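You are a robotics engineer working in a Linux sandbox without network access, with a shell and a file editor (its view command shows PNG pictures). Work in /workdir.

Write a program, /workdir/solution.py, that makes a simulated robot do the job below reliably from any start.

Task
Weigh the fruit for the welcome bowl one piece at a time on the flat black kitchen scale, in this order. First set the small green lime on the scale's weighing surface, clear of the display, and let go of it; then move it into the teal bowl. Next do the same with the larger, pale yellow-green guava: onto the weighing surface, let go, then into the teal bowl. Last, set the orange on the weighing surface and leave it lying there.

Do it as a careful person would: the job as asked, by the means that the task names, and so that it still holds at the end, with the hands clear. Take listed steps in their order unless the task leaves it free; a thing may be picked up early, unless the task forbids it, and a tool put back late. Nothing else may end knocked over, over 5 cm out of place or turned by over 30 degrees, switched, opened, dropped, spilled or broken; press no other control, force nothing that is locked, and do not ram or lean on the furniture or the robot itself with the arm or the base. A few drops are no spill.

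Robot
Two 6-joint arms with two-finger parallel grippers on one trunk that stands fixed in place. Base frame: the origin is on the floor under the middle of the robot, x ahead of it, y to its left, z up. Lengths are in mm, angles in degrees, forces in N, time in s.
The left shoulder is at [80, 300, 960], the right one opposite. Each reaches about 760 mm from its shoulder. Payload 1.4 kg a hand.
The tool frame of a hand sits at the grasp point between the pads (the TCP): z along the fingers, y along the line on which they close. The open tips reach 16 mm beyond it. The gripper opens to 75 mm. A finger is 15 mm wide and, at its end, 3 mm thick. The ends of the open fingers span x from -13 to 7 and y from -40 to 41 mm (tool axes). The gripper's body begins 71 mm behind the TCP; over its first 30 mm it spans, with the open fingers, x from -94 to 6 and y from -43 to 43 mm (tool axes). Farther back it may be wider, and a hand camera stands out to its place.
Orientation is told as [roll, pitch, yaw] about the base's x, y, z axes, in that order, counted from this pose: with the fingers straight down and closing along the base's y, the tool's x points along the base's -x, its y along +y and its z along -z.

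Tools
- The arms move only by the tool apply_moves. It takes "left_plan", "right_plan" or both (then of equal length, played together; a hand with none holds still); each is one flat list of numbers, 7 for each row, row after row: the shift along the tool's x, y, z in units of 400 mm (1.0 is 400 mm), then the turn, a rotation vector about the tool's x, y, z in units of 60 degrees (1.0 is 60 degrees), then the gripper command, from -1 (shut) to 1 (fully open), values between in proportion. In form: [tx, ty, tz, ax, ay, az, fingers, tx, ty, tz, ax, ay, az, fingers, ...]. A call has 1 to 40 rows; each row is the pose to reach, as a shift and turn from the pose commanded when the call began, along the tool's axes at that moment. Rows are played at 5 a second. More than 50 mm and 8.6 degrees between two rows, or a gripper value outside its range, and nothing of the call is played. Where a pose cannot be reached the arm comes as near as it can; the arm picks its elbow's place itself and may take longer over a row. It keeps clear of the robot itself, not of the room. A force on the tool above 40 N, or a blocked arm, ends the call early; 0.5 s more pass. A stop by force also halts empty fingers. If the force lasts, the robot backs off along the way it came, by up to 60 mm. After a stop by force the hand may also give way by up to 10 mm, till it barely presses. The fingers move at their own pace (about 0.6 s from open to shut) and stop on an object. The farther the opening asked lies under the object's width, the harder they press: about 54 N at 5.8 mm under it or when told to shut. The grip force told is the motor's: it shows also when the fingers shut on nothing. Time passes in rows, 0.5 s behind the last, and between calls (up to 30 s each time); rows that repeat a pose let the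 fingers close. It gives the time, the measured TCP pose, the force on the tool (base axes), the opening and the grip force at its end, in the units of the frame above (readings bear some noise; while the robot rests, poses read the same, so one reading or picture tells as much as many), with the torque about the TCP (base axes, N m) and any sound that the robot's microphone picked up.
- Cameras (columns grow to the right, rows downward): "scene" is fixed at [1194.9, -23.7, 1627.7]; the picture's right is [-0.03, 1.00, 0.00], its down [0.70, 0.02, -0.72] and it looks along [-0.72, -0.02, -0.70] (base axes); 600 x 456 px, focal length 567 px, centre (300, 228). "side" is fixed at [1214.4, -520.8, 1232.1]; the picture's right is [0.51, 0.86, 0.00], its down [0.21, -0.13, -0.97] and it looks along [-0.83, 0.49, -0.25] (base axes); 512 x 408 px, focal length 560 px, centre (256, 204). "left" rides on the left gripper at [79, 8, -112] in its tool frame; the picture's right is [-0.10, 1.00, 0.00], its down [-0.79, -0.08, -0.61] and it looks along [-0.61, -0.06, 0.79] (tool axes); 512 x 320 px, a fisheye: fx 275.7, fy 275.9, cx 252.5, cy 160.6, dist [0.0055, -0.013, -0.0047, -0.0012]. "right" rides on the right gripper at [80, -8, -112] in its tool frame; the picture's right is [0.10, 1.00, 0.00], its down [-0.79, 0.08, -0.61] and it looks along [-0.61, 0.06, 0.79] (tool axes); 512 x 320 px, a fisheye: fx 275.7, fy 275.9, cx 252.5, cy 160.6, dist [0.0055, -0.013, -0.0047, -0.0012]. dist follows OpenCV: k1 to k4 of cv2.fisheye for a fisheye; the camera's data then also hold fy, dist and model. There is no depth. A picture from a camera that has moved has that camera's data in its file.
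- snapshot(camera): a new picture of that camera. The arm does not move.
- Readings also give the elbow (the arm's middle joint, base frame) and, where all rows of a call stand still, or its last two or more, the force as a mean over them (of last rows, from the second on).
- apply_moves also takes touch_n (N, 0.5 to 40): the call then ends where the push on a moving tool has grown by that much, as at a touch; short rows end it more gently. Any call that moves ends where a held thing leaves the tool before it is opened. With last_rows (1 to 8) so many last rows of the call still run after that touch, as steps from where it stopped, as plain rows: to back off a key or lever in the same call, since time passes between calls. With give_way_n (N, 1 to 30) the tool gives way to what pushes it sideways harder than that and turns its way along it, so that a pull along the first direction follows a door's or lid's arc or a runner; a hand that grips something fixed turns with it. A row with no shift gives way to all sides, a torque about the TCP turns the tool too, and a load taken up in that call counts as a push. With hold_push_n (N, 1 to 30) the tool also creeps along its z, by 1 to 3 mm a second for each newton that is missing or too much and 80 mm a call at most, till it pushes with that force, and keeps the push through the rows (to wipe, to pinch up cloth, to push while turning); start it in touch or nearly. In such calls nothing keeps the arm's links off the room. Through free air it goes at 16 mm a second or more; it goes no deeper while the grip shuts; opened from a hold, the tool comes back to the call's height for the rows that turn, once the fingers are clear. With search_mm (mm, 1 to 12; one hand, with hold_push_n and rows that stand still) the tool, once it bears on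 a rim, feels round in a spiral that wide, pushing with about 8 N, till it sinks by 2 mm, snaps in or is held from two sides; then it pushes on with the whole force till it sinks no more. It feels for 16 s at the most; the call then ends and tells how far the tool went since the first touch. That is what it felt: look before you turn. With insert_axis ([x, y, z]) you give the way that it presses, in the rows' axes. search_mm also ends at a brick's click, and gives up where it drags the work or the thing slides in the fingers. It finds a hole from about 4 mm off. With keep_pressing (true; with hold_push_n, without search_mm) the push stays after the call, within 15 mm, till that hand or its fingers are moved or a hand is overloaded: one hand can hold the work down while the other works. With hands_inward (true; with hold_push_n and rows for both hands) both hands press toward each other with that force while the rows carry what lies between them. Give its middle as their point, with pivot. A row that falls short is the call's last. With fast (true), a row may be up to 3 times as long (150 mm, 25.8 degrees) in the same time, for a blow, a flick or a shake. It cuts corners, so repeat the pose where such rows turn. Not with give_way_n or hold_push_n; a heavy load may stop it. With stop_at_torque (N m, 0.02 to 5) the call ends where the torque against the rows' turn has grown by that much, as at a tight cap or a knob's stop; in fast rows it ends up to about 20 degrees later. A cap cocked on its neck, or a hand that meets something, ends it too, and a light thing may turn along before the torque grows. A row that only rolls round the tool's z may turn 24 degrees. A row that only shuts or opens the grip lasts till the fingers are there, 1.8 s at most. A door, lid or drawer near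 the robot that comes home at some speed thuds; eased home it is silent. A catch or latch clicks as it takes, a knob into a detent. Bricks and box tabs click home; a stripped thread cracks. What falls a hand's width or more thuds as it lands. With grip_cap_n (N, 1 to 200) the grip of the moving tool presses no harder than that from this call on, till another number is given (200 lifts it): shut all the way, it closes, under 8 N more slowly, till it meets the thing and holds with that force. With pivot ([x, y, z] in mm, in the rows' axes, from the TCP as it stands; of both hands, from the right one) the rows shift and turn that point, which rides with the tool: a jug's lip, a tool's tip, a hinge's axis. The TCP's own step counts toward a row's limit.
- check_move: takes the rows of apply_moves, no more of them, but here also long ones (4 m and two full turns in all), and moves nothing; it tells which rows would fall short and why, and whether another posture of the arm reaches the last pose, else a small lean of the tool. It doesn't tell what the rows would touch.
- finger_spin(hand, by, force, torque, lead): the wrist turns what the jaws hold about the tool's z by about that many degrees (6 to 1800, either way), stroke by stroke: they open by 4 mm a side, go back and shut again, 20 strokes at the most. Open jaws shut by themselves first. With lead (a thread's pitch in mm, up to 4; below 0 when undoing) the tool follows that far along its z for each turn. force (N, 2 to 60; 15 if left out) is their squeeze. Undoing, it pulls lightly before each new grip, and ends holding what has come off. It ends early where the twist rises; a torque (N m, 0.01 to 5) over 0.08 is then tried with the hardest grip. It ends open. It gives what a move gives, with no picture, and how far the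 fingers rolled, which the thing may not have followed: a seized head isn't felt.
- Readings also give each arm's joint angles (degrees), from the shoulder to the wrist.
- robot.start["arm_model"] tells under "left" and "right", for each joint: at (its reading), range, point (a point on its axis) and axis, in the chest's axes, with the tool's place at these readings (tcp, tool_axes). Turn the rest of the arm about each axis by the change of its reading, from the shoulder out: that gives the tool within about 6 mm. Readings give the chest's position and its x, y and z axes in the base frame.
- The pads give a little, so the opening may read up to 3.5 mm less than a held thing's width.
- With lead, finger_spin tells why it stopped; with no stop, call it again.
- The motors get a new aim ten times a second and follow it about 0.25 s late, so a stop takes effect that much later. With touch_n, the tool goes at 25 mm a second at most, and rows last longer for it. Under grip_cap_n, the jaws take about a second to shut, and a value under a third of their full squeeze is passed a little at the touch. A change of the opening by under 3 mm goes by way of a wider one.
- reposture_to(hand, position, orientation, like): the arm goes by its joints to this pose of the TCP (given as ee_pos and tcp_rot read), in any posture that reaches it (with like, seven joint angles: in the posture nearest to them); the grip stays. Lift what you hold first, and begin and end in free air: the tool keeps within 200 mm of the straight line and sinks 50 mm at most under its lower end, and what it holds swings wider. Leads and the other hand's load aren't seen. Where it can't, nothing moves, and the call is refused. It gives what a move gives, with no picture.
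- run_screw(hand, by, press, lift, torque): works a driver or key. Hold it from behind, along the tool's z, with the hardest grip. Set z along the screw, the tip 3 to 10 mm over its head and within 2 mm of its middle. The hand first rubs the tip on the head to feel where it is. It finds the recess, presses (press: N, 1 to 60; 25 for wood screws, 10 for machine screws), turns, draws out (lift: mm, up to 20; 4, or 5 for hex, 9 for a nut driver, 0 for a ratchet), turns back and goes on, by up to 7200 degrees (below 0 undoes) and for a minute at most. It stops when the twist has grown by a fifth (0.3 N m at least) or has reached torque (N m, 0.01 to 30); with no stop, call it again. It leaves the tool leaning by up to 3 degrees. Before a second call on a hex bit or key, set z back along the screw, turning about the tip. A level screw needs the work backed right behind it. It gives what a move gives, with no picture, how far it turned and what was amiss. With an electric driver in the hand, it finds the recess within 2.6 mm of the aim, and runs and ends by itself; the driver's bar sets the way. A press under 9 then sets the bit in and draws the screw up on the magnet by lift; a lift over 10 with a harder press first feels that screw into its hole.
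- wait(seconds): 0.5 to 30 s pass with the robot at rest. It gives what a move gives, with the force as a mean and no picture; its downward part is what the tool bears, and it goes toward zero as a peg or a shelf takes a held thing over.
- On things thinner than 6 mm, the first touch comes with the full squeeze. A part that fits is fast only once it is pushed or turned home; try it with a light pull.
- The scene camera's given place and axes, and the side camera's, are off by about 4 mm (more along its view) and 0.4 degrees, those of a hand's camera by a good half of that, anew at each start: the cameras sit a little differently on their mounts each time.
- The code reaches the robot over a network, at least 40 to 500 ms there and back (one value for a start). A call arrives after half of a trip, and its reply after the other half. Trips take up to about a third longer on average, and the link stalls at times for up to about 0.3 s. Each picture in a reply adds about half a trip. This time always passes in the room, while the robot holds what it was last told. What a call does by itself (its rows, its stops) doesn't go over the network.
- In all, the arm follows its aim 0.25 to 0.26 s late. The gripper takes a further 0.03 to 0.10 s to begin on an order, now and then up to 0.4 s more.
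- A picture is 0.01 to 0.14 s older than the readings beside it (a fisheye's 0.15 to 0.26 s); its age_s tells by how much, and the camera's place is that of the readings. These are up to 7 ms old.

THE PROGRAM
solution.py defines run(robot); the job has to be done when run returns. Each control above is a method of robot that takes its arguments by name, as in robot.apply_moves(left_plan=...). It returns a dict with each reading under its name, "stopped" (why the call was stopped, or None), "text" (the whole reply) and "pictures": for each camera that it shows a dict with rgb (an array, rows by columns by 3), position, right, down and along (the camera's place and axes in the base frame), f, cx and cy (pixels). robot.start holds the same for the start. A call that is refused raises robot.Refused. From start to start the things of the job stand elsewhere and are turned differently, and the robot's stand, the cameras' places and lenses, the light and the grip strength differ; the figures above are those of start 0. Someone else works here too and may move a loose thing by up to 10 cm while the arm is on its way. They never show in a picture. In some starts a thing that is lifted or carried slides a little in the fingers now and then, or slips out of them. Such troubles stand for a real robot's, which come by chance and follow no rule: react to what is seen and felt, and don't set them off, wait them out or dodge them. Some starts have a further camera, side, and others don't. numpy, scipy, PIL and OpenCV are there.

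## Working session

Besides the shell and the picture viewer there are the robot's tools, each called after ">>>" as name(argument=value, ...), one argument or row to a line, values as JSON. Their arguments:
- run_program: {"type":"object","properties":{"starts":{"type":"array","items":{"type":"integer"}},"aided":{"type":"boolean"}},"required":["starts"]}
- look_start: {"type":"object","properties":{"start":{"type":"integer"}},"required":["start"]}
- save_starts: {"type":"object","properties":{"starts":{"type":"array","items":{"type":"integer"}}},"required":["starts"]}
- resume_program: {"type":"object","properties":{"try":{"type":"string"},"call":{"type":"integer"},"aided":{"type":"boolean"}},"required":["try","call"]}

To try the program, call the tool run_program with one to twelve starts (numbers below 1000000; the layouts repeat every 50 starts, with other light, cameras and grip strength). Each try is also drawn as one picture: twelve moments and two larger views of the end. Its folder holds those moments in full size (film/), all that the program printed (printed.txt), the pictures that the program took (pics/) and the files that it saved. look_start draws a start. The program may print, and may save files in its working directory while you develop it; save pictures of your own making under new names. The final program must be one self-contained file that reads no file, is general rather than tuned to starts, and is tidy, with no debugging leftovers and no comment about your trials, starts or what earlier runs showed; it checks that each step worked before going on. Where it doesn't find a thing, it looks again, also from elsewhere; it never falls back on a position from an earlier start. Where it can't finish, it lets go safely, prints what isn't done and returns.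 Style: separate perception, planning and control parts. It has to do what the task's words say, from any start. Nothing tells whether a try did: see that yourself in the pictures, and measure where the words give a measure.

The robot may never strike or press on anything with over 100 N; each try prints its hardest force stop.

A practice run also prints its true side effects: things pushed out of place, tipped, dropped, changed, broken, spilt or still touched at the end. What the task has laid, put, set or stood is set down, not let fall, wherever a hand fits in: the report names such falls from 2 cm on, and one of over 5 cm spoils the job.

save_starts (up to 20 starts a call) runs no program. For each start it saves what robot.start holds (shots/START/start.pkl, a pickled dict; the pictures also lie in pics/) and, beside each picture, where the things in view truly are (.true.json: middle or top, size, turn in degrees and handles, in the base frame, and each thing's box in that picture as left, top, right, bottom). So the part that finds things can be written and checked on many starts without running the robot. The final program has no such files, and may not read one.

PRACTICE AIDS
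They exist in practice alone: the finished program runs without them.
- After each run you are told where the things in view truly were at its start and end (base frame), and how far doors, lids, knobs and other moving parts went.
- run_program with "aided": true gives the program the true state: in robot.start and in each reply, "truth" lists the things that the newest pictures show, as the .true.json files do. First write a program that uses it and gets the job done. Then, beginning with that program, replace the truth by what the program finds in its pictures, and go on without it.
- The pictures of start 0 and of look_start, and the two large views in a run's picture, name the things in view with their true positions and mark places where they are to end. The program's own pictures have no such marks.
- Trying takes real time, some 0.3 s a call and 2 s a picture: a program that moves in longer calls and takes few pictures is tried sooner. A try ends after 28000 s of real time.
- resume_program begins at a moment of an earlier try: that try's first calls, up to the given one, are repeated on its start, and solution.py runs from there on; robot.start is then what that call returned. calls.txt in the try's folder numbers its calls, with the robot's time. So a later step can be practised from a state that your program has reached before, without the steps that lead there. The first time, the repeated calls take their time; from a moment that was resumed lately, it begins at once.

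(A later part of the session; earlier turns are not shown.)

>>> run_program(
  starts=[71,173,524,1025,2076,5028,10029,40080,123431,500032,777783,900034],
)

```text
start 71: the program ran to its end; ended at 221 s after 124 calls; force stops 0; side effects: none; picture: runs/013_start71/film.png
truly, at the start (base frame, mm): lime middle [578.0, 221.0, 893.0], turned 56.0 degrees; kitchen scale pan top [500.0, -42.0, 893.0], turned 180.0 degrees; welcome fruit bowl middle [742.0, -105.0, 906.0], turned -164.0 degrees; guava middle [728.0, -295.0, 904.0], turned -128.0 degrees; orange middle [573.0, -353.0, 909.0], turned 54.0 degrees; kitchen scale tare button middle [445.0, 62.0, 894.0], slid to -0.0 (shut 0.0, open 2.0); kitchen scale middle [500.0, -24.0, 884.0], turned 180.0 degrees; body lotion bottle middle [620.0, 130.0, 930.0], turned 75.0 degrees; gift basket middle [700.0, 396.0, 897.0], turned 94.0 degrees; coffee bag middle [620.0, 606.0, 937.0], turned 75.0 degrees; bowl drawer middle [665.0, 412.0, 640.0], slid to 0.0 (shut 0.0, open 425.0); rose wine bottle middle [648.0, -572.0, 1036.0], turned 122.0 degrees
truly, at the end (base frame, mm): lime middle [752.0, -107.0, 899.0], turned 21.0 degrees; kitchen scale pan top [500.0, -42.0, 893.0], turned -180.0 degrees; welcome fruit bowl middle [742.0, -105.0, 906.0], turned -164.0 degrees; guava middle [700.0, -121.0, 910.0], turned -97.0 degrees; orange middle [504.0, -39.0, 927.0], turned 91.0 degrees; kitchen scale tare button middle [445.0, 62.0, 894.0], slid to -0.0 (shut 0.0, open 2.0); kitchen scale middle [500.0, -24.0, 884.0], turned -180.0 degrees; body lotion bottle middle [620.0, 130.0, 930.0], turned 75.0 degrees; gift basket middle [700.0, 396.0, 897.0], turned 94.0 degrees; rose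 wine bottle middle [648.0, -572.0, 1036.0], turned 122.0 degrees; coffee bag middle [620.0, 606.0, 937.0], turned 75.0 degrees
truly, parts that move: kitchen scale tare button slides from 0 (shut) to 2 (open) mm: -0 at the start, -0 to -0 on the way, -0 at the end; bowl drawer slides from 0 (shut) to 425 (open) mm: 0 at the start, 0 to 0 on the way, 0 at the end; gadget top drawer slides from 0 (shut) to 425 (open) mm: 0 at the start, 0 to 0 on the way, 0 at the end; bottle drawer slides from 0 (shut) to 425 (open) mm: 0 at the start, 0 to 0 on the way, 0 at the end
Done: the lime and the guava are weighed and in the bowl, and the orange lies on the scale.
robot time 220 s, real 641 s, cpu 49 s, calls 124

start 173: the program ran to its end; ended at 237 s after 117 calls; force stops 0; side effects: none; picture: runs/013_start173/film.png
truly, at the start (base frame, mm): lime middle [494.0, 236.0, 893.0], turned 113.0 degrees; kitchen scale pan top [500.0, -85.0, 893.0], turned 180.0 degrees; welcome fruit bowl middle [741.0, -48.0, 906.0], turned 63.0 degrees; guava middle [731.0, -251.0, 904.0], turned -92.0 degrees; orange middle [483.0, -268.0, 909.0], turned 116.0 degrees; kitchen scale middle [500.0, -67.0, 884.0], turned 180.0 degrees; kitchen scale tare button middle [445.0, 19.0, 894.0], slid to -0.0 (shut 0.0, open 2.0); body lotion bottle middle [620.0, 180.0, 930.0], turned 75.0 degrees; gift basket middle [700.0, 353.0, 897.0], turned 94.0 degrees; coffee bag middle [620.0, 563.0, 937.0], turned 75.0 degrees; rose wine bottle middle [648.0, -522.0, 1036.0], turned 122.0 degrees
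truly, at the end (base frame, mm): lime middle [768.0, -18.0, 900.0], turned -38.0 degrees; kitchen scale pan top [500.0, -85.0, 893.0], turned -180.0 degrees; welcome fruit bowl middle [741.0, -48.0, 906.0], turned 63.0 degrees; guava middle [760.0, -67.0, 909.0], turned -43.0 degrees; orange middle [506.0, -87.0, 927.0], turned 143.0 degrees; kitchen scale middle [500.0, -67.0, 884.0], turned -180.0 degrees; kitchen scale tare button middle [445.0, 19.0, 894.0], slid to -0.0 (shut 0.0, open 2.0); body lotion bottle middle [620.0, 180.0, 930.0], turned 75.0 degrees; rose wine bottle middle [648.0, -522.0, 1036.0], turned 122.0 degrees; gift basket middle [700.0, 353.0, 897.0], turned 94.0 degrees; coffee bag middle [620.0, 563.0, 937.0], turned 75.0 degrees
truly, parts that move: kitchen scale tare button slides from 0 (shut) to 2 (open) mm: -0 at the start, -0 to -0 on the way, -0 at the end; bowl drawer slides from 0 (shut) to 425 (open) mm: 0 at the start, 0 to 0 on the way, 0 at the end; gadget top drawer slides from 0 (shut) to 425 (open) mm: 0 at the start, 0 to 0 on the way, 0 at the end; bottle drawer slides from 0 (shut) to 425 (open) mm: 0 at the start, 0 to 0 on the way, 0 at the end
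Done: the lime and the guava are weighed and in the bowl, and the orange lies on the scale.
robot time 236 s, real 658 s, cpu 49 s, calls 117

start 524: the program ran to its end; ended at 261 s after 141 calls; force stops 0; side effects: none; picture: runs/013_start524/film.png
truly, at the start (base frame, mm): lime middle [415.0, 256.0, 893.0], turned -95.0 degrees; kitchen scale pan top [500.0, -27.0, 893.0], turned 180.0 degrees; welcome fruit bowl middle [711.0, -35.0, 906.0], turned -96.0 degrees; guava middle [789.0, -263.0, 904.0], turned 11.0 degrees; orange middle [590.0, -269.0, 909.0], turned -16.0 degrees; coffee bag middle [620.0, 621.0, 937.0], turned 75.0 degrees; kitchen scale middle [500.0, -9.0, 884.0], turned 180.0 degrees; gift basket middle [700.0, 411.0, 897.0], turned 94.0 degrees; body lotion bottle middle [620.0, 230.0, 930.0], turned 75.0 degrees; rose wine bottle middle [648.0, -472.0, 1036.0], turned 122.0 degrees; bowl drawer middle [665.0, 512.0, 640.0], slid to 0.0 (shut 0.0, open 425.0); kitchen scale tare button middle [445.0, 77.0, 894.0], slid to -0.0 (shut 0.0, open 2.0); wrapped papaya gift soap middle [790.0, 601.0, 885.0], turned -165.0 degrees
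truly, at the end (base frame, mm): lime middle [716.0, -66.0, 899.0], turned -116.0 degrees; kitchen scale pan top [500.0, -27.0, 893.0], turned -180.0 degrees; welcome fruit bowl middle [711.0, -35.0, 906.0], turned -96.0 degrees; guava middle [679.0, -15.0, 908.0], turned -30.0 degrees; orange middle [501.0, -23.0, 927.0], turned 12.0 degrees; kitchen scale tare button middle [445.0, 77.0, 894.0], slid to -0.0 (shut 0.0, open 2.0); body lotion bottle middle [620.0, 230.0, 930.0], turned 75.0 degrees; kitchen scale middle [500.0, -9.0, 884.0], turned -180.0 degrees; rose wine bottle middle [648.0, -472.0, 1036.0], turned 122.0 degrees; gift basket middle [700.0, 411.0, 897.0], turned 94.0 degrees
truly, parts that move: bowl drawer slides from 0 (shut) to 425 (open) mm: 0 at the start, 0 to 0 on the way, 0 at the end; kitchen scale tare button slides from 0 (shut) to 2 (open) mm: -0 at the start, -0 to -0 on the way, -0 at the end; gadget top drawer slides from 0 (shut) to 425 (open) mm: 0 at the start, 0 to 0 on the way, 0 at the end; bottle drawer slides from 0 (shut) to 425 (open) mm: 0 at the start, 0 to 0 on the way, 0 at the end
roll at 100 s
roll at 127 s
Done: the lime and the guava are weighed and in the bowl, and the orange lies on the scale.
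robot time 260 s, real 688 s, cpu 54 s, calls 141

start 1025: the program ran to its end; ended at 254 s after 125 calls; force stops 0; side effects: none; picture: runs/013_start1025/film.png
truly, at the start (base frame, mm): lime middle [616.0, 259.0, 893.0], turned 122.0 degrees; kitchen scale pan top [544.0, -38.0, 893.0], turned 180.0 degrees; welcome fruit bowl middle [744.0, -20.0, 906.0], turned -10.0 degrees; guava middle [719.0, -263.0, 904.0], turned -96.0 degrees; orange middle [587.0, -254.0, 909.0], turned -111.0 degrees; kitchen scale tare button middle [489.0, 66.0, 894.0], slid to -0.0 (shut 0.0, open 2.0); body lotion bottle middle [620.0, 180.0, 930.0], turned 75.0 degrees; kitchen scale middle [544.0, -20.0, 884.0], turned 180.0 degrees; rose wine bottle middle [648.0, -522.0, 1036.0], turned 122.0 degrees; gift basket middle [744.0, 400.0, 897.0], turned 94.0 degrees
truly, at the end (base frame, mm): lime middle [765.0, 15.0, 902.0], turned -117.0 degrees; kitchen scale pan top [544.0, -38.0, 893.0], turned -180.0 degrees; welcome fruit bowl middle [743.0, -20.0, 906.0], turned -11.0 degrees; guava middle [721.0, -11.0, 910.0], turned -120.0 degrees; orange middle [545.0, -35.0, 927.0], turned -87.0 degrees; kitchen scale tare button middle [489.0, 66.0, 894.0], slid to -0.0 (shut 0.0, open 2.0); body lotion bottle middle [620.0, 180.0, 930.0], turned 75.0 degrees; kitchen scale middle [544.0, -20.0, 884.0], turned -180.0 degrees; rose wine bottle middle [648.0, -522.0, 1036.0], turned 122.0 degrees
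truly, parts that move: kitchen scale tare button slides from 0 (shut) to 2 (open) mm: -0 at the start, -0 to -0 on the way, -0 at the end; bowl drawer slides from 0 (shut) to 425 (open) mm: 0 at the start, 0 to 0 on the way, 0 at the end; gadget top drawer slides from 0 (shut) to 425 (open) mm: 0 at the start, 0 to 0 on the way, 0 at the end
Done: the lime and the guava are weighed and in the bowl, and the orange lies on the scale.
robot time 252 s, real 675 s, cpu 40 s, calls 125

start 2076: the program ran to its end; ended at 244 s after 122 calls; force stops 0; side effects: none; picture: runs/013_start2076/film.png
truly, at the start (base frame, mm): lime middle [441.0, 284.0, 893.0], turned 109.0 degrees; kitchen scale pan top [472.0, -38.0, 893.0], turned 180.0 degrees; welcome fruit bowl middle [693.0, -28.0, 906.0], turned 9.0 degrees; guava middle [689.0, -222.0, 904.0], turned 158.0 degrees; orange middle [496.0, -326.0, 909.0], turned -38.0 degrees; coffee bag middle [592.0, 610.0, 937.0], turned 75.0 degrees; kitchen scale middle [472.0, -20.0, 884.0], turned 180.0 degrees; gift basket middle [672.0, 400.0, 897.0], turned 94.0 degrees; kitchen scale tare button middle [417.0, 66.0, 894.0], slid to -0.0 (shut 0.0, open 2.0); bowl drawer middle [665.0, 462.0, 640.0], slid to 0.0 (shut 0.0, open 425.0); wrapped papaya gift soap middle [762.0, 590.0, 885.0], turned -165.0 degrees; body lotion bottle middle [620.0, 180.0, 930.0], turned 75.0 degrees; rose wine bottle middle [648.0, -522.0, 1036.0], turned 122.0 degrees
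truly, at the end (base frame, mm): lime middle [709.0, -53.0, 899.0], turned 87.0 degrees; kitchen scale pan top [472.0, -38.0, 893.0], turned 180.0 degrees; welcome fruit bowl middle [692.0, -28.0, 906.0], turned 9.0 degrees; guava middle [691.0, -7.0, 910.0], turned -161.0 degrees; orange middle [475.0, -35.0, 927.0], turned -3.0 degrees; kitchen scale tare button middle [417.0, 66.0, 894.0], slid to -0.0 (shut 0.0, open 2.0); kitchen scale middle [472.0, -20.0, 884.0], turned 180.0 degrees; body lotion bottle middle [620.0, 180.0, 930.0], turned 75.0 degrees; gift basket middle [672.0, 400.0, 897.0], turned 94.0 degrees; rose wine bottle middle [648.0, -522.0, 1036.0], turned 122.0 degrees; coffee bag middle [592.0, 610.0, 937.0], turned 75.0 degrees
truly, parts that move: kitchen scale tare button slides from 0 (shut) to 2 (open) mm: -0 at the start, -0 to -0 on the way, -0 at the end; bowl drawer slides from 0 (shut) to 425 (open) mm: 0 at the start, 0 to 0 on the way, 0 at the end; gadget top drawer slides from 0 (shut) to 425 (open) mm: 0 at the start, 0 to 0 on the way, 0 at the end; bottle drawer slides from 0 (shut) to 425 (open) mm: 0 at the start, 0 to 0 on the way, 0 at the end
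Done: the lime and the guava are weighed and in the bowl, and the orange lies on the scale.
robot time 244 s, real 620 s, cpu 46 s, calls 122

start 5028: the program ran to its end; ended at 196 s after 99 calls; force stops 1, the hardest at 40 N; side effects: none; picture: runs/013_start5028/film.png
truly, at the start (base frame, mm): lime middle [525.0, 154.0, 893.0], turned -6.0 degrees; kitchen scale pan top [500.0, -35.0, 893.0], turned 180.0 degrees; welcome fruit bowl middle [747.0, -21.0, 906.0], turned -53.0 degrees; guava middle [687.0, -255.0, 904.0], turned -124.0 degrees; orange middle [482.0, -271.0, 909.0], turned 18.0 degrees; kitchen scale tare button middle [445.0, 69.0, 894.0], slid to -0.0 (shut 0.0, open 2.0); body lotion bottle middle [620.0, 230.0, 930.0], turned 75.0 degrees; kitchen scale middle [500.0, -17.0, 884.0], turned 180.0 degrees; rose wine bottle middle [648.0, -472.0, 1036.0], turned 122.0 degrees; gift basket middle [700.0, 403.0, 897.0], turned 94.0 degrees; coffee bag middle [620.0, 613.0, 937.0], turned 75.0 degrees
truly, at the end (base frame, mm): lime middle [498.0, 300.0, 893.0], turned 18.0 degrees; kitchen scale pan top [500.0, -35.0, 893.0], turned -180.0 degrees; welcome fruit bowl middle [747.0, -21.0, 906.0], turned -53.0 degrees; guava middle [687.0, -255.0, 904.0], turned -124.0 degrees; orange middle [482.0, -271.0, 909.0], turned 18.0 degrees; body lotion bottle middle [620.0, 230.0, 930.0], turned 75.0 degrees; kitchen scale tare button middle [445.0, 69.0, 894.0], slid to -0.0 (shut 0.0, open 2.0); kitchen scale middle [500.0, -17.0, 884.0], turned -180.0 degrees; gift basket middle [700.0, 403.0, 897.0], turned 94.0 degrees; wrapped aloe gift soap middle [795.0, 223.0, 885.0], turned 160.0 degrees; coffee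 bag middle [620.0, 613.0, 937.0], turned 75.0 degrees
truly, parts that move: kitchen scale tare button slides from 0 (shut) to 2 (open) mm: -0 at the start, -0 to -0 on the way, -0 at the end; gadget top drawer slides from 0 (shut) to 425 (open) mm: 0 at the start, 0 to 0 on the way, 0 at the end; bowl drawer slides from 0 (shut) to 425 (open) mm: 0 at the start, 0 to 0 on the way, 0 at the end
setback at 133 s: the lime isn't before the hand
setback at 156 s: the fingers didn't get round the lime
setback at 159 s: stopped in row 3 (left hand): the force on the tool passed its limit at 40 N (the readings
setback at 189 s: stopped in row 7 (right hand): the arm was blocked (hand on the other arm); the commanded 
Stopped: the lime didn't get to the bowl (stopped in row 7 (right hand): the arm was blocked (hand on the other arm); the commanded pose is now the measured one).
While withdrawing: it found no way there; nothing moved.
While withdrawing: it found no way there; nothing moved.
While withdrawing: it found no way there; nothing moved.
Not done: lime to the bowl, guava to the scale, guava to the bowl, orange to the scale
robot time 195 s, real 502 s, cpu 35 s, calls 93

start 10029: the program ran to its end; ended at 221 s after 116 calls; force stops 0; side effects: none; picture: runs/013_start10029/film.png
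truly, at the start (base frame, mm): lime middle [488.0, 257.0, 893.0], turned -100.0 degrees; kitchen scale pan top [500.0, 3.0, 893.0], turned 180.0 degrees; welcome fruit bowl middle [700.0, 21.0, 906.0], turned -10.0 degrees; guava middle [681.0, -224.0, 904.0], turned -145.0 degrees; orange middle [474.0, -275.0, 909.0], turned -132.0 degrees; kitchen scale tare button middle [445.0, 107.0, 894.0], slid to -0.0 (shut 0.0, open 2.0); body lotion bottle middle [620.0, 180.0, 930.0], turned 75.0 degrees; kitchen scale middle [500.0, 21.0, 884.0], turned 180.0 degrees; gift basket middle [700.0, 441.0, 897.0], turned 94.0 degrees; rose wine bottle middle [648.0, -522.0, 1036.0], turned 122.0 degrees
truly, at the end (base frame, mm): lime middle [705.0, 46.0, 899.0], turned -142.0 degrees; kitchen scale pan top [500.0, 3.0, 893.0], turned -180.0 degrees; welcome fruit bowl middle [700.0, 21.0, 906.0], turned -10.0 degrees; guava middle [657.0, 34.0, 911.0], turned -101.0 degrees; orange middle [502.0, 3.0, 927.0], turned -100.0 degrees; kitchen scale tare button middle [445.0, 107.0, 894.0], slid to -0.0 (shut 0.0, open 2.0); body lotion bottle middle [620.0, 180.0, 930.0], turned 75.0 degrees; kitchen scale middle [500.0, 21.0, 884.0], turned -180.0 degrees; rose wine bottle middle [648.0, -522.0, 1036.0], turned 122.0 degrees; gift basket middle [700.0, 441.0, 897.0], turned 94.0 degrees
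truly, parts that move: kitchen scale tare button slides from 0 (shut) to 2 (open) mm: -0 at the start, -0 to -0 on the way, -0 at the end; bowl drawer slides from 0 (shut) to 425 (open) mm: 0 at the start, 0 to 0 on the way, 0 at the end; gadget top drawer slides from 0 (shut) to 425 (open) mm: 0 at the start, 0 to 0 on the way, 0 at the end; bottle drawer slides from 0 (shut) to 425 (open) mm: 0 at the start, 0 to 0 on the way, 0 at the end
Done: the lime and the guava are weighed and in the bowl, and the orange lies on the scale.
robot time 220 s, real 559 s, cpu 43 s, calls 116

start 40080: the program ran to its end; ended at 223 s after 118 calls; force stops 0; side effects: none; picture: runs/013_start40080/film.png
truly, at the start (base frame, mm): lime middle [533.0, 321.0, 893.0], turned 54.0 degrees; kitchen scale pan top [469.0, 12.0, 893.0], turned 180.0 degrees; welcome fruit bowl middle [669.0, 30.0, 906.0], turned -10.0 degrees; guava middle [704.0, -140.0, 904.0], turned -102.0 degrees; orange middle [486.0, -191.0, 909.0], turned -37.0 degrees; kitchen scale tare button middle [414.0, 116.0, 894.0], slid to -0.0 (shut 0.0, open 2.0); kitchen scale middle [469.0, 30.0, 884.0], turned 180.0 degrees; body lotion bottle middle [620.0, 230.0, 930.0], turned 75.0 degrees; gift basket middle [669.0, 450.0, 897.0], turned 94.0 degrees; rose wine bottle middle [648.0, -472.0, 1036.0], turned 122.0 degrees
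truly, at the end (base frame, mm): lime middle [681.0, 30.0, 899.0], turned 33.0 degrees; kitchen scale pan top [469.0, 12.0, 893.0], turned -180.0 degrees; welcome fruit bowl middle [669.0, 30.0, 906.0], turned -10.0 degrees; guava middle [634.0, 50.0, 910.0], turned -76.0 degrees; orange middle [470.0, 12.0, 927.0], turned -14.0 degrees; kitchen scale tare button middle [414.0, 116.0, 894.0], slid to -0.0 (shut 0.0, open 2.0); body lotion bottle middle [620.0, 230.0, 930.0], turned 75.0 degrees; kitchen scale middle [469.0, 30.0, 884.0], turned -180.0 degrees; rose wine bottle middle [648.0, -472.0, 1036.0], turned 122.0 degrees; gift basket middle [669.0, 450.0, 897.0], turned 94.0 degrees
truly, parts that move: kitchen scale tare button slides from 0 (shut) to 2 (open) mm: -0 at the start, -0 to -0 on the way, -0 at the end; bowl drawer slides from 0 (shut) to 425 (open) mm: 0 at the start, 0 to 0 on the way, 0 at the end; gadget top drawer slides from 0 (shut) to 425 (open) mm: 0 at the start, 0 to 0 on the way, 0 at the end
Done: the lime and the guava are weighed and in the bowl, and the orange lies on the scale.
robot time 222 s, real 569 s, cpu 45 s, calls 118

start 123431: the program ran to its end; ended at 322 s after 173 calls; force stops 0; side effects: none; picture: runs/013_start123431/film.png
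truly, at the start (base frame, mm): lime middle [456.0, 164.0, 893.0], turned 65.0 degrees; kitchen scale pan top [500.0, -18.0, 893.0], turned 180.0 degrees; welcome fruit bowl middle [742.0, -12.0, 906.0], turned -176.0 degrees; guava middle [790.0, -175.0, 904.0], turned 3.0 degrees; orange middle [480.0, -280.0, 909.0], turned 25.0 degrees; kitchen scale tare button middle [445.0, 86.0, 894.0], slid to -0.0 (shut 0.0, open 2.0); body lotion bottle middle [620.0, 230.0, 930.0], turned 75.0 degrees; kitchen scale middle [500.0, 0.0, 884.0], turned 180.0 degrees; rose wine bottle middle [648.0, -472.0, 1036.0], turned 122.0 degrees; gift basket middle [700.0, 420.0, 897.0], turned 94.0 degrees
truly, at the end (base frame, mm): lime middle [784.0, -19.0, 902.0], turned 24.0 degrees; kitchen scale pan top [500.0, -18.0, 893.0], turned -180.0 degrees; welcome fruit bowl middle [742.0, -12.0, 906.0], turned -176.0 degrees; guava middle [727.0, 15.0, 908.0], turned 91.0 degrees; orange middle [504.0, -16.0, 927.0], turned 55.0 degrees; kitchen scale tare button middle [445.0, 86.0, 894.0], slid to -0.0 (shut 0.0, open 2.0); body lotion bottle middle [620.0, 230.0, 930.0], turned 75.0 degrees; kitchen scale middle [500.0, 0.0, 884.0], turned -180.0 degrees; rose wine bottle middle [648.0, -472.0, 1036.0], turned 122.0 degrees; gift basket middle [700.0, 420.0, 897.0], turned 94.0 degrees
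truly, parts that move: kitchen scale tare button slides from 0 (shut) to 2 (open) mm: -0 at the start, -0 to -0 on the way, -0 at the end; gadget top drawer slides from 0 (shut) to 425 (open) mm: 0 at the start, 0 to 0 on the way, 0 at the end; bottle drawer slides from 0 (shut) to 425 (open) mm: 0 at the start, 0 to 0 on the way, 0 at the end
aside at 91 s
roll at 135 s
roll at 159 s
roll at 178 s
Done: the lime and the guava are weighed and in the bowl, and the orange lies on the scale.
robot time 320 s, real 835 s, cpu 71 s, calls 173

start 500032: the program ran to its end; ended at 385 s after 223 calls; force stops 1, the hardest at 40 N; side effects: none; picture: runs/013_start500032/film.png
truly, at the start (base frame, mm): lime middle [554.0, 269.0, 893.0], turned 53.0 degrees; kitchen scale pan top [545.0, 12.0, 893.0], turned 180.0 degrees; welcome fruit bowl middle [745.0, 30.0, 906.0], turned -10.0 degrees; guava middle [620.0, -261.0, 904.0], turned 25.0 degrees; orange middle [455.0, -167.0, 909.0], turned 142.0 degrees; kitchen scale tare button middle [490.0, 116.0, 894.0], slid to -0.0 (shut 0.0, open 2.0); body lotion bottle middle [620.0, 230.0, 930.0], turned 75.0 degrees; kitchen scale middle [545.0, 30.0, 884.0], turned 180.0 degrees; rose wine bottle middle [648.0, -472.0, 1036.0], turned 122.0 degrees
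truly, at the end (base frame, mm): lime middle [785.0, 17.0, 902.0], turned 31.0 degrees; kitchen scale pan top [545.0, 12.0, 893.0], turned -180.0 degrees; welcome fruit bowl middle [745.0, 30.0, 906.0], turned -10.0 degrees; guava middle [731.0, -4.0, 909.0], turned 12.0 degrees; orange middle [549.0, 15.0, 927.0], turned 158.0 degrees; kitchen scale tare button middle [490.0, 116.0, 894.0], slid to -0.0 (shut 0.0, open 2.0); body lotion bottle middle [620.0, 230.0, 930.0], turned 75.0 degrees; kitchen scale middle [545.0, 30.0, 884.0], turned -180.0 degrees; rose wine bottle middle [648.0, -472.0, 1036.0], turned 122.0 degrees
truly, parts that move: kitchen scale tare button slides from 0 (shut) to 2 (open) mm: -0 at the start, -0 to -0 on the way, -0 at the end; bowl drawer slides from 0 (shut) to 425 (open) mm: 0 at the start, 0 to 0 on the way, 0 at the end; gadget top drawer slides from 0 (shut) to 425 (open) mm: 0 at the start, 0 to 0 on the way, 0 at the end
setback at 150 s: the guava isn't before the hand
setback at 181 s: the guava isn't before the hand
setback at 216 s: the fingers didn't get round the guava
setback at 230 s: the guava doesn't stay in place
setback at 244 s: the guava isn't before the hand
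setback at 263 s: the guava isn't before the hand
setback at 297 s: stopped in row 3 (left hand): the force on the tool passed its limit at 40 N (the readings
Done: the lime and the guava are weighed and in the bowl, and the orange lies on the scale.
robot time 384 s, real 972 s, cpu 84 s, calls 223

start 777783: the program ran to its end; ended at 235 s after 121 calls; force stops 0; side effects: none; picture: runs/013_start777783/film.png
truly, at the start (base frame, mm): lime middle [498.0, 137.0, 893.0], turned 28.0 degrees; kitchen scale pan top [468.0, -38.0, 893.0], turned 180.0 degrees; welcome fruit bowl middle [718.0, -4.0, 906.0], turned 114.0 degrees; guava middle [662.0, -221.0, 904.0], turned -137.0 degrees; orange middle [468.0, -204.0, 909.0], turned 71.0 degrees; kitchen scale tare button middle [413.0, 66.0, 894.0], slid to -0.0 (shut 0.0, open 2.0); kitchen scale middle [468.0, -20.0, 884.0], turned 180.0 degrees; body lotion bottle middle [620.0, 180.0, 930.0], turned 75.0 degrees; gift basket middle [668.0, 400.0, 897.0], turned 94.0 degrees; coffee bag middle [588.0, 610.0, 937.0], turned 75.0 degrees; rose wine bottle middle [648.0, -522.0, 1036.0], turned 122.0 degrees
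truly, at the end (base frame, mm): lime middle [731.0, -14.0, 899.0], turned -18.0 degrees; kitchen scale pan top [468.0, -38.0, 893.0], turned -180.0 degrees; welcome fruit bowl middle [718.0, -4.0, 906.0], turned 115.0 degrees; guava middle [680.0, -26.0, 910.0], turned -113.0 degrees; orange middle [469.0, -36.0, 927.0], turned 94.0 degrees; kitchen scale tare button middle [413.0, 66.0, 894.0], slid to -0.0 (shut 0.0, open 2.0); kitchen scale middle [468.0, -20.0, 884.0], turned -180.0 degrees; body lotion bottle middle [620.0, 180.0, 930.0], turned 75.0 degrees; gift basket middle [668.0, 400.0, 897.0], turned 94.0 degrees; rose wine bottle middle [648.0, -522.0, 1036.0], turned 122.0 degrees; coffee bag middle [588.0, 610.0, 937.0], turned 75.0 degrees
truly, parts that move: kitchen scale tare button slides from 0 (shut) to 2 (open) mm: -0 at the start, -0 to -0 on the way, -0 at the end; gadget top drawer slides from 0 (shut) to 425 (open) mm: 0 at the start, 0 to 0 on the way, 0 at the end; bowl drawer slides from 0 (shut) to 425 (open) mm: 0 at the start, 0 to 0 on the way, 0 at the end; bottle drawer slides from 0 (shut) to 425 (open) mm: 0 at the start, 0 to 0 on the way, 0 at the end
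Done: the lime and the guava are weighed and in the bowl, and the orange lies on the scale.
robot time 233 s, real 621 s, cpu 46 s, calls 121

start 900034: the program ran to its end; ended at 232 s after 121 calls; force stops 0; side effects: gift guava broken; picture: runs/013_start900034/film.png
truly, at the start (base frame, mm): lime middle [544.0, 196.0, 893.0], turned 156.0 degrees; kitchen scale pan top [500.0, -31.0, 893.0], turned 180.0 degrees; welcome fruit bowl middle [738.0, 37.0, 906.0], turned -155.0 degrees; guava middle [697.0, -175.0, 904.0], turned 22.0 degrees; orange middle [511.0, -226.0, 909.0], turned -122.0 degrees; kitchen scale tare button middle [445.0, 73.0, 894.0], slid to -0.0 (shut 0.0, open 2.0); body lotion bottle middle [620.0, 230.0, 930.0], turned 75.0 degrees; kitchen scale middle [500.0, -13.0, 884.0], turned 180.0 degrees; rose wine bottle middle [648.0, -472.0, 1036.0], turned 122.0 degrees; gift basket middle [700.0, 407.0, 897.0], turned 94.0 degrees; coffee bag middle [620.0, 617.0, 937.0], turned 75.0 degrees
truly, at the end (base frame, mm): lime middle [747.0, 48.0, 899.0], turned 133.0 degrees; kitchen scale pan top [500.0, -31.0, 893.0], turned -180.0 degrees; welcome fruit bowl middle [738.0, 37.0, 906.0], turned -155.0 degrees; guava middle [696.0, 55.0, 910.0], turned 40.0 degrees; orange middle [505.0, -32.0, 927.0], turned -102.0 degrees; kitchen scale tare button middle [445.0, 73.0, 894.0], slid to -0.0 (shut 0.0, open 2.0); body lotion bottle middle [620.0, 230.0, 930.0], turned 75.0 degrees; kitchen scale middle [500.0, -13.0, 884.0], turned -180.0 degrees; rose wine bottle middle [648.0, -472.0, 1036.0], turned 122.0 degrees; gift basket middle [700.0, 407.0, 897.0], turned 94.0 degrees; coffee bag middle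 [620.0, 617.0, 937.0], turned 75.0 degrees
truly, parts that move: kitchen scale tare button slides from 0 (shut) to 2 (open) mm: -0 at the start, -0 to -0 on the way, -0 at the end; gadget top drawer slides from 0 (shut) to 425 (open) mm: 0 at the start, 0 to 0 on the way, 0 at the end; bowl drawer slides from 0 (shut) to 425 (open) mm: 0 at the start, 0 to 0 on the way, 0 at the end; bottle drawer slides from 0 (shut) to 425 (open) mm: 0 at the start, 0 to 0 on the way, 0 at the end
Done: the lime and the guava are weighed and in the bowl, and the orange lies on the scale.
robot time 231 s, real 594 s, cpu 46 s, calls 121
```

```bash
cd /workdir && ls && wc -l parts/*.py && cat build.sh lg.sh && cat parts/p0_head.py parts/p1_geom.py
```

```text
build.sh
calib.pkl
calib.py
calib2.py
calib3.py
colstat.py
data.py
debug_tail.py
jfit.py
kin_explore.py
lg.sh
lib0.py
lib1.py
load.py
mock.py
parts
pics
posefit.pkl
posefit.py
runs
scan.py
shots
solution.py
start0
summ.py
t_bind.py
t_close.py
t_dbg.py
t_dbg2.py
t_fing.py
t_fixed.py
t_hand.py
t_maps.py
t_plan.py
t_plan2.py
t_plan3.py
tools_sheet.py
view
viz.py
vs.py
   68 parts/p0_head.py
  177 parts/p1_geom.py
  288 parts/p2_view.py
  334 parts/p3_belief.py
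  306 parts/p4_plan.py
  431 parts/p5_control.py
 1604 total
#!/bin/bash
# build.sh [final]
cd /workdir
python - "$@" <<'P'
import glob,sys
s='\n\n'.join(open(f).read().rstrip('\n')+'\n' for f in sorted(glob.glob('parts/p*.py')))
if sys.argv[1:]!=['final']: s+=open('debug_tail.py').read()
for extra in sys.argv[1:]:
    if extra.endswith('.py'): s+=open(extra).read()
compile(s,'solution.py','exec');open('solution.py','w').write(s);print(len(s.split('\n')),'lines')
P
#!/bin/bash
# lg.sh run t0 t1
awk -v a=$2 -v b=$3 '$1>=a && $1<=b' runs/$1*/log.txt | sed 's/  */ /g' | cut -c1-175
"""Weigh the lime and the guava and put them into the bowl, then leave the orange on the scale.

Perception fits the outlines of the things to the pictures and feeds one filter, which holds the
places of the things together with the errors of the cameras and of the arms' joints.
Planning searches hand poses and paths that are within reach and clear of everything known.
Control plays them on the soft arms, corrects them by eye and checks every step.

Lengths are in mm and angles in radians, in the base frame, unless a name says otherwise.
"""
from dataclasses import dataclass, replace

import cv2
import numpy as np
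from scipy.ndimage import map_coordinates
from scipy.spatial.transform import Rotation

DEG = np.pi / 180
UP = np.array([0.0, 0.0, 1.0])
SIDES = ("left", "right")

# The workplace and the sizes of the things in it.
COUNTER_Z = 875.0
COUNTER_FRONT = 380.0
WORK_X = (COUNTER_FRONT, 980.0)
WORK_Y = (-560.0, 560.0)
SCALE_HALF = np.array([85.0, 110.0])     # the scale's own y points to the end with the display
SCALE_HEIGHT = 18.0
PAN_CENTRE = np.array([0.0, -18.0])
PAN_HALF = np.array([73.0, 70.0])
DISPLAY_CENTRE = np.array([0.0, 86.0])
DISPLAY_HALF = np.array([29.0, 12.5])
BOWL_RIM = np.array([105.0, 100.0])
BOWL_HEIGHT = 62.0
BOWL_INSIDE = 82.0                       # a fruit whose middle is within this radius is in the bowl
BOWL_PROFILE = np.array([[0, 5], [38, 5.5], [52, 8], [64, 13], [80, 25], [92, 43], [100, 62.0]])
BOWL_OUTSIDE = np.array([[105, 62], [97, 41], [84, 21], [66, 8], [45, 0], [0, 0.0]])
BOTTLE_RADIUS = 19.0
BOTTLE_HEIGHT = 110.0
CAP_RADIUS = 15.0                        # the bottle is found by its pink cap, taken as a ball
CAP_HEIGHT = 99.0


@dataclass(frozen=True)
class Fruit:
    radius: float        # across
    squash: float        # upright radius as a share of that
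    height: float        # of its middle over what it lies on
    roundness: float     # how far its outline may be from that shape
    hues: tuple
    saturation: float    # the least
    squeeze: float       # N: holds it without bruising it


FRUITS = {"lime": Fruit(21.6, 0.91, 18.5, 1.6, (61, 92), 0.5, 7.0),
          "guava": Fruit(29.1, 1.0, 28.7, 0.5, (39, 63), 0.46, 6.0),
          "orange": Fruit(35.6, 0.97, 34.5, 0.4, (24, 43), 0.7, 10.0)}
FULL_OPENING = 75.0
FINGERTIP = 16.0                         # beyond the TCP


class Setback(Exception):
    """Something went otherwise than planned; the step is begun anew."""


class Unfinished(Exception):
    """A step that can't be done."""


# ======================================================================================
# Geometry of the robot and the things
# ======================================================================================

def unit(v):
    return v / np.linalg.norm(v, axis=-1, keepdims=True)


def turn(axis, angle):
    """Rotation matrices about the x, y or z axis (0, 1, 2) for any array of angles."""
    angle = np.asarray(angle, float)
    i, j = (axis + 1) % 3, (axis + 2) % 3
    out = np.zeros(angle.shape + (3, 3))
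    out[..., axis, axis] = 1
    out[..., i, i] = out[..., j, j] = np.cos(angle)
    out[..., j, i] = np.sin(angle)
    out[..., i, j] = -np.sin(angle)
    return out


def ramp(x, zero, one):
    return np.clip((x - zero) / (one - zero), 0, 1)


def ease(t):
    return t * t * (3 - 2 * t)


def spin(vector):
    return Rotation.from_rotvec(vector).as_matrix()


def angle_between(axes, other):
    return np.arccos(np.clip(((axes * other).sum((-1, -2)) - 1) / 2, -1, 1))


def act(axes, vector):
    return (axes @ np.asarray(vector, float)[..., None])[..., 0]


FINGERS_DOWN = turn(1, np.pi)


def hand_axes(heading, tilt, roll):
    """Tool axes with the fingers leaning by tilt from straight down toward the heading."""
    return turn(2, heading) @ turn(1, np.pi - tilt) @ turn(2, roll)


def read_pose(reply, side):
    axes = Rotation.from_euler("xyz", reply[side + "_tcp_rot"], degrees=True).as_matrix() @ FINGERS_DOWN
    return np.array(reply[side + "_ee_pos"], float), axes


class Kinematics:
    """One arm. Joint vectors are (swing, shoulder, elbow, pitch, yaw, roll), alike for both arms."""

    def __init__(self, start, side):
        model = start["arm_model"][side]
        used = [0, 1, 3, 4, 5, 6]
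        points = np.array(model["point"])[used] + start["chest position"]
        tool_axes = np.array(model["tool_axes"]).T
        mirror = -1 if side == "left" else 1
        self.side = side
        self.signs = np.array([mirror, 1, 1, 1, mirror, mirror])
        self.zero = np.array([0, 0, 0, 0, 90, 0])
        limits = (np.array(model["range"])[used].T - self.zero) * self.signs * DEG
        self.low, self.high = limits.min(0), limits.max(0)
        at = self.from_reading(model["at"])
        upper, fore = (turn(2, -at[0]) @ (points[k + 1] - points[k]) for k in (1, 2))
        yaw_axis = np.array(model["axis"][5])
        wrist = points[4] + yaw_axis * ((points[5] - points[4]) @ yaw_axis)
        self.base = np.array([points[0, 0], points[0, 1], points[1, 2]])
        self.offset = np.linalg.norm(points[1] - self.base)
        self.lengths = np.linalg.norm([upper, fore, wrist - points[3]], axis=1)
        self.straight = at[1] + at[2] - np.arctan2(fore[0], fore[2])
        self.tool = tool_axes.T @ (np.array(model["tcp"]) + start["chest position"] - wrist)

    def from_reading(self, angles):
        return (np.array(angles, float)[[0, 1, 3, 4, 5, 6]] - self.zero) * self.signs * DEG

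    def to_reading(self, q):
        return np.insert(q / self.signs / DEG + self.zero, 2, 0.0)

    def read(self, reply):
        """The motors' joint vector, refined by the finer reading of the TCP."""
        q = self.from_reading(reply[self.side + "_joint angles"])
        tcp = self.pose(q)[0]
        slopes = self.jacobian(q, tcp)[:3]
        return q + slopes.T @ np.linalg.solve(slopes @ slopes.T + 1e4 * np.eye(3), reply[self.side + "_ee_pos"] - tcp)

    def chain(self, q):
        """Shoulder, elbow, pitch joint, wrist and TCP, with the axes of the wrist link and the tool."""
        plane = turn(2, q[..., 0])
        link = plane @ turn(1, q[..., 1] + q[..., 2] + q[..., 3])
        axes = link @ turn(0, q[..., 4]) @ turn(2, q[..., 5])
        shoulder = self.base + self.offset * plane[..., 0]
        elbow = shoulder + self.lengths[0] * (plane @ turn(1, q[..., 1]))[..., 2]
        pitch = elbow + self.lengths[1] * (plane @ turn(1, q[..., 1] + q[..., 2] - self.straight))[..., 2]
        wrist = pitch + self.lengths[2] * link[..., 2]
        return (shoulder, elbow, pitch, wrist, wrist + act(axes, self.tool)), link, axes

    def pose(self, q):
        points, _, axes = self.chain(q)
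        return points[-1], axes

    def jacobian(self, q, point):
        """Shift of a point on the hand and turn of the hand for each joint, 6 x 6."""
        (shoulder, elbow, pitch, wrist, _), link, axes = self.chain(q)
        joint_axes = np.array([UP, link[:, 1], link[:, 1], link[:, 1], link[:, 0], axes[:, 2]])
        pivots = np.array([self.base, shoulder, elbow, pitch, wrist, wrist])
        return np.vstack([np.cross(joint_axes, point - pivots).T, joint_axes.T])

    def solve(self, position, axes):
        """Joint vectors with the elbow up; the arm is stretched toward a pose that is out of reach."""
        wrist = position - act(axes, self.tool) - self.base
        swing = np.arctan2(wrist[..., 1], wrist[..., 0])
        local = turn(2, -swing) @ axes
        slope = np.arctan2(local[..., 0, 2], local[..., 2, 2]) % (2 * np.pi)
        yaw = -np.arcsin(np.clip(local[..., 1, 2], -1, 1))
        roll = np.arctan2(local[..., 1, 0], local[..., 1, 1])
        upper, fore, link = self.lengths
        out = np.hypot(wrist[..., 0], wrist[..., 1]) - self.offset - link * np.sin(slope)
        high = wrist[..., 2] - link * np.cos(slope)
        bend = np.arccos(np.clip((out ** 2 + high ** 2 - upper ** 2 - fore ** 2) / (2 * upper * fore), -1, 1))
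        shoulder = np.arctan2(out, high) - np.arctan2(fore * np.sin(bend), upper + fore * np.cos(bend))
        elbow = bend + self.straight
        return np.stack([swing, shoulder, elbow, slope - shoulder - elbow, yaw, roll], -1)

    def azimuth(self, point):
        return np.arctan2(point[..., 1] - self.base[1], point[..., 0] - self.base[0])

    def radius(self, point):
        return np.hypot(point[..., 0] - self.base[0], point[..., 1] - self.base[1])

    def balls(self, q, opening):
        """Balls that cover the hand, its camera and the arm: centres, radii and which are fingers."""
        (shoulder, elbow, pitch, wrist, tcp), link, axes = self.chain(q)
        hand, fingers = hand_balls(self.side, opening)
        centres = tcp[..., None, :] + hand[:, :3] @ np.swapaxes(axes, -1, -2)
        arm = [wrist - 70 * link[..., 0], pitch]
        arm += [a + (b - a) * t for a, b in ((pitch, elbow), (elbow, shoulder)) for t in (0.2, 0.4, 0.6, 0.8, 1.0)]
        radii = np.r_[hand[:, 3], 44, np.full(len(arm) - 1, 40.0)]
        return np.concatenate([centres, np.stack(arm, -2)], -2), radii, np.arange(len(radii)) < fingers


def hand_balls(side, opening):
    """Rows of x, y, z and radius in the tool frame, the fingers' first, and the count of those."""
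    finger = np.array([[4, 1.5, 13, 3], [-7, 1.5, 13, 3], [4, 2, 0, 3], [-18, 2, 2, 3], [4, 4, -14, 4],
                       [-28, 4, -12, 4], [4, 6, -28, 6], [-18, 6, -28, 6], [-38, 6, -30, 6], [3, 9, -44, 9],
                       [-22, 9, -44, 9], [-48, 9, -46, 9]], float)
    root = np.array([[x, 10, -60, 11] for x in (2, -25, -52, -78)], float)
    sided = [(part + [0, opening / 2, 0, 0]) * [1, sign, 1, 1] for part in (finger, root) for sign in (1, -1)]
    body = [[x, y, -86, 17] for x in (-8, -44, -80) for y in (-30, 0, 30)]
    body += [[3, y, -69, 9] for y in (-24, -8, 8, 24)] + [[-44, 0, z, 32] for z in (-115, -145, -175, -205)]
    lean = 1 if side == "left" else -1
    camera = [[x, lean * (x + 44) / 14, -124, 8] for x in (-4, 10, 24, 38, 52, 66)] + [[88, 9 * lean, -123, 19]]
    return np.vstack(sided + [body, camera]), 2 * len(finger)


def bowl_distances():
    """Distance from the bowl's wall for each mm of height (rows) and radius (columns)."""
    free = np.ones((300, 300), np.uint8)
    cv2.fillPoly(free, [np.vstack([BOWL_PROFILE, BOWL_OUTSIDE]).round().astype(np.int32)], 0)
    return cv2.distanceTransform(free, cv2.DIST_L2, cv2.DIST_MASK_PRECISE)


BOWL_DISTANCES = bowl_distances()


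def distance_to(name, points):
    """Distance from the bowl, the bottle or a fruit, for points counted from its origin."""
    across, over = np.hypot(points[..., 0], points[..., 1]), points[..., 2]
    if name == "bowl":
        return BOWL_DISTANCES[tuple(np.clip(v + 0.5, 0, 299).astype(int) for v in (over, across))]
    if name == "bottle":
        return np.hypot(np.maximum(across - BOTTLE_RADIUS, 0), np.maximum(over - BOTTLE_HEIGHT, 0))
    return np.hypot(across, over) - FRUITS[name].radius
```

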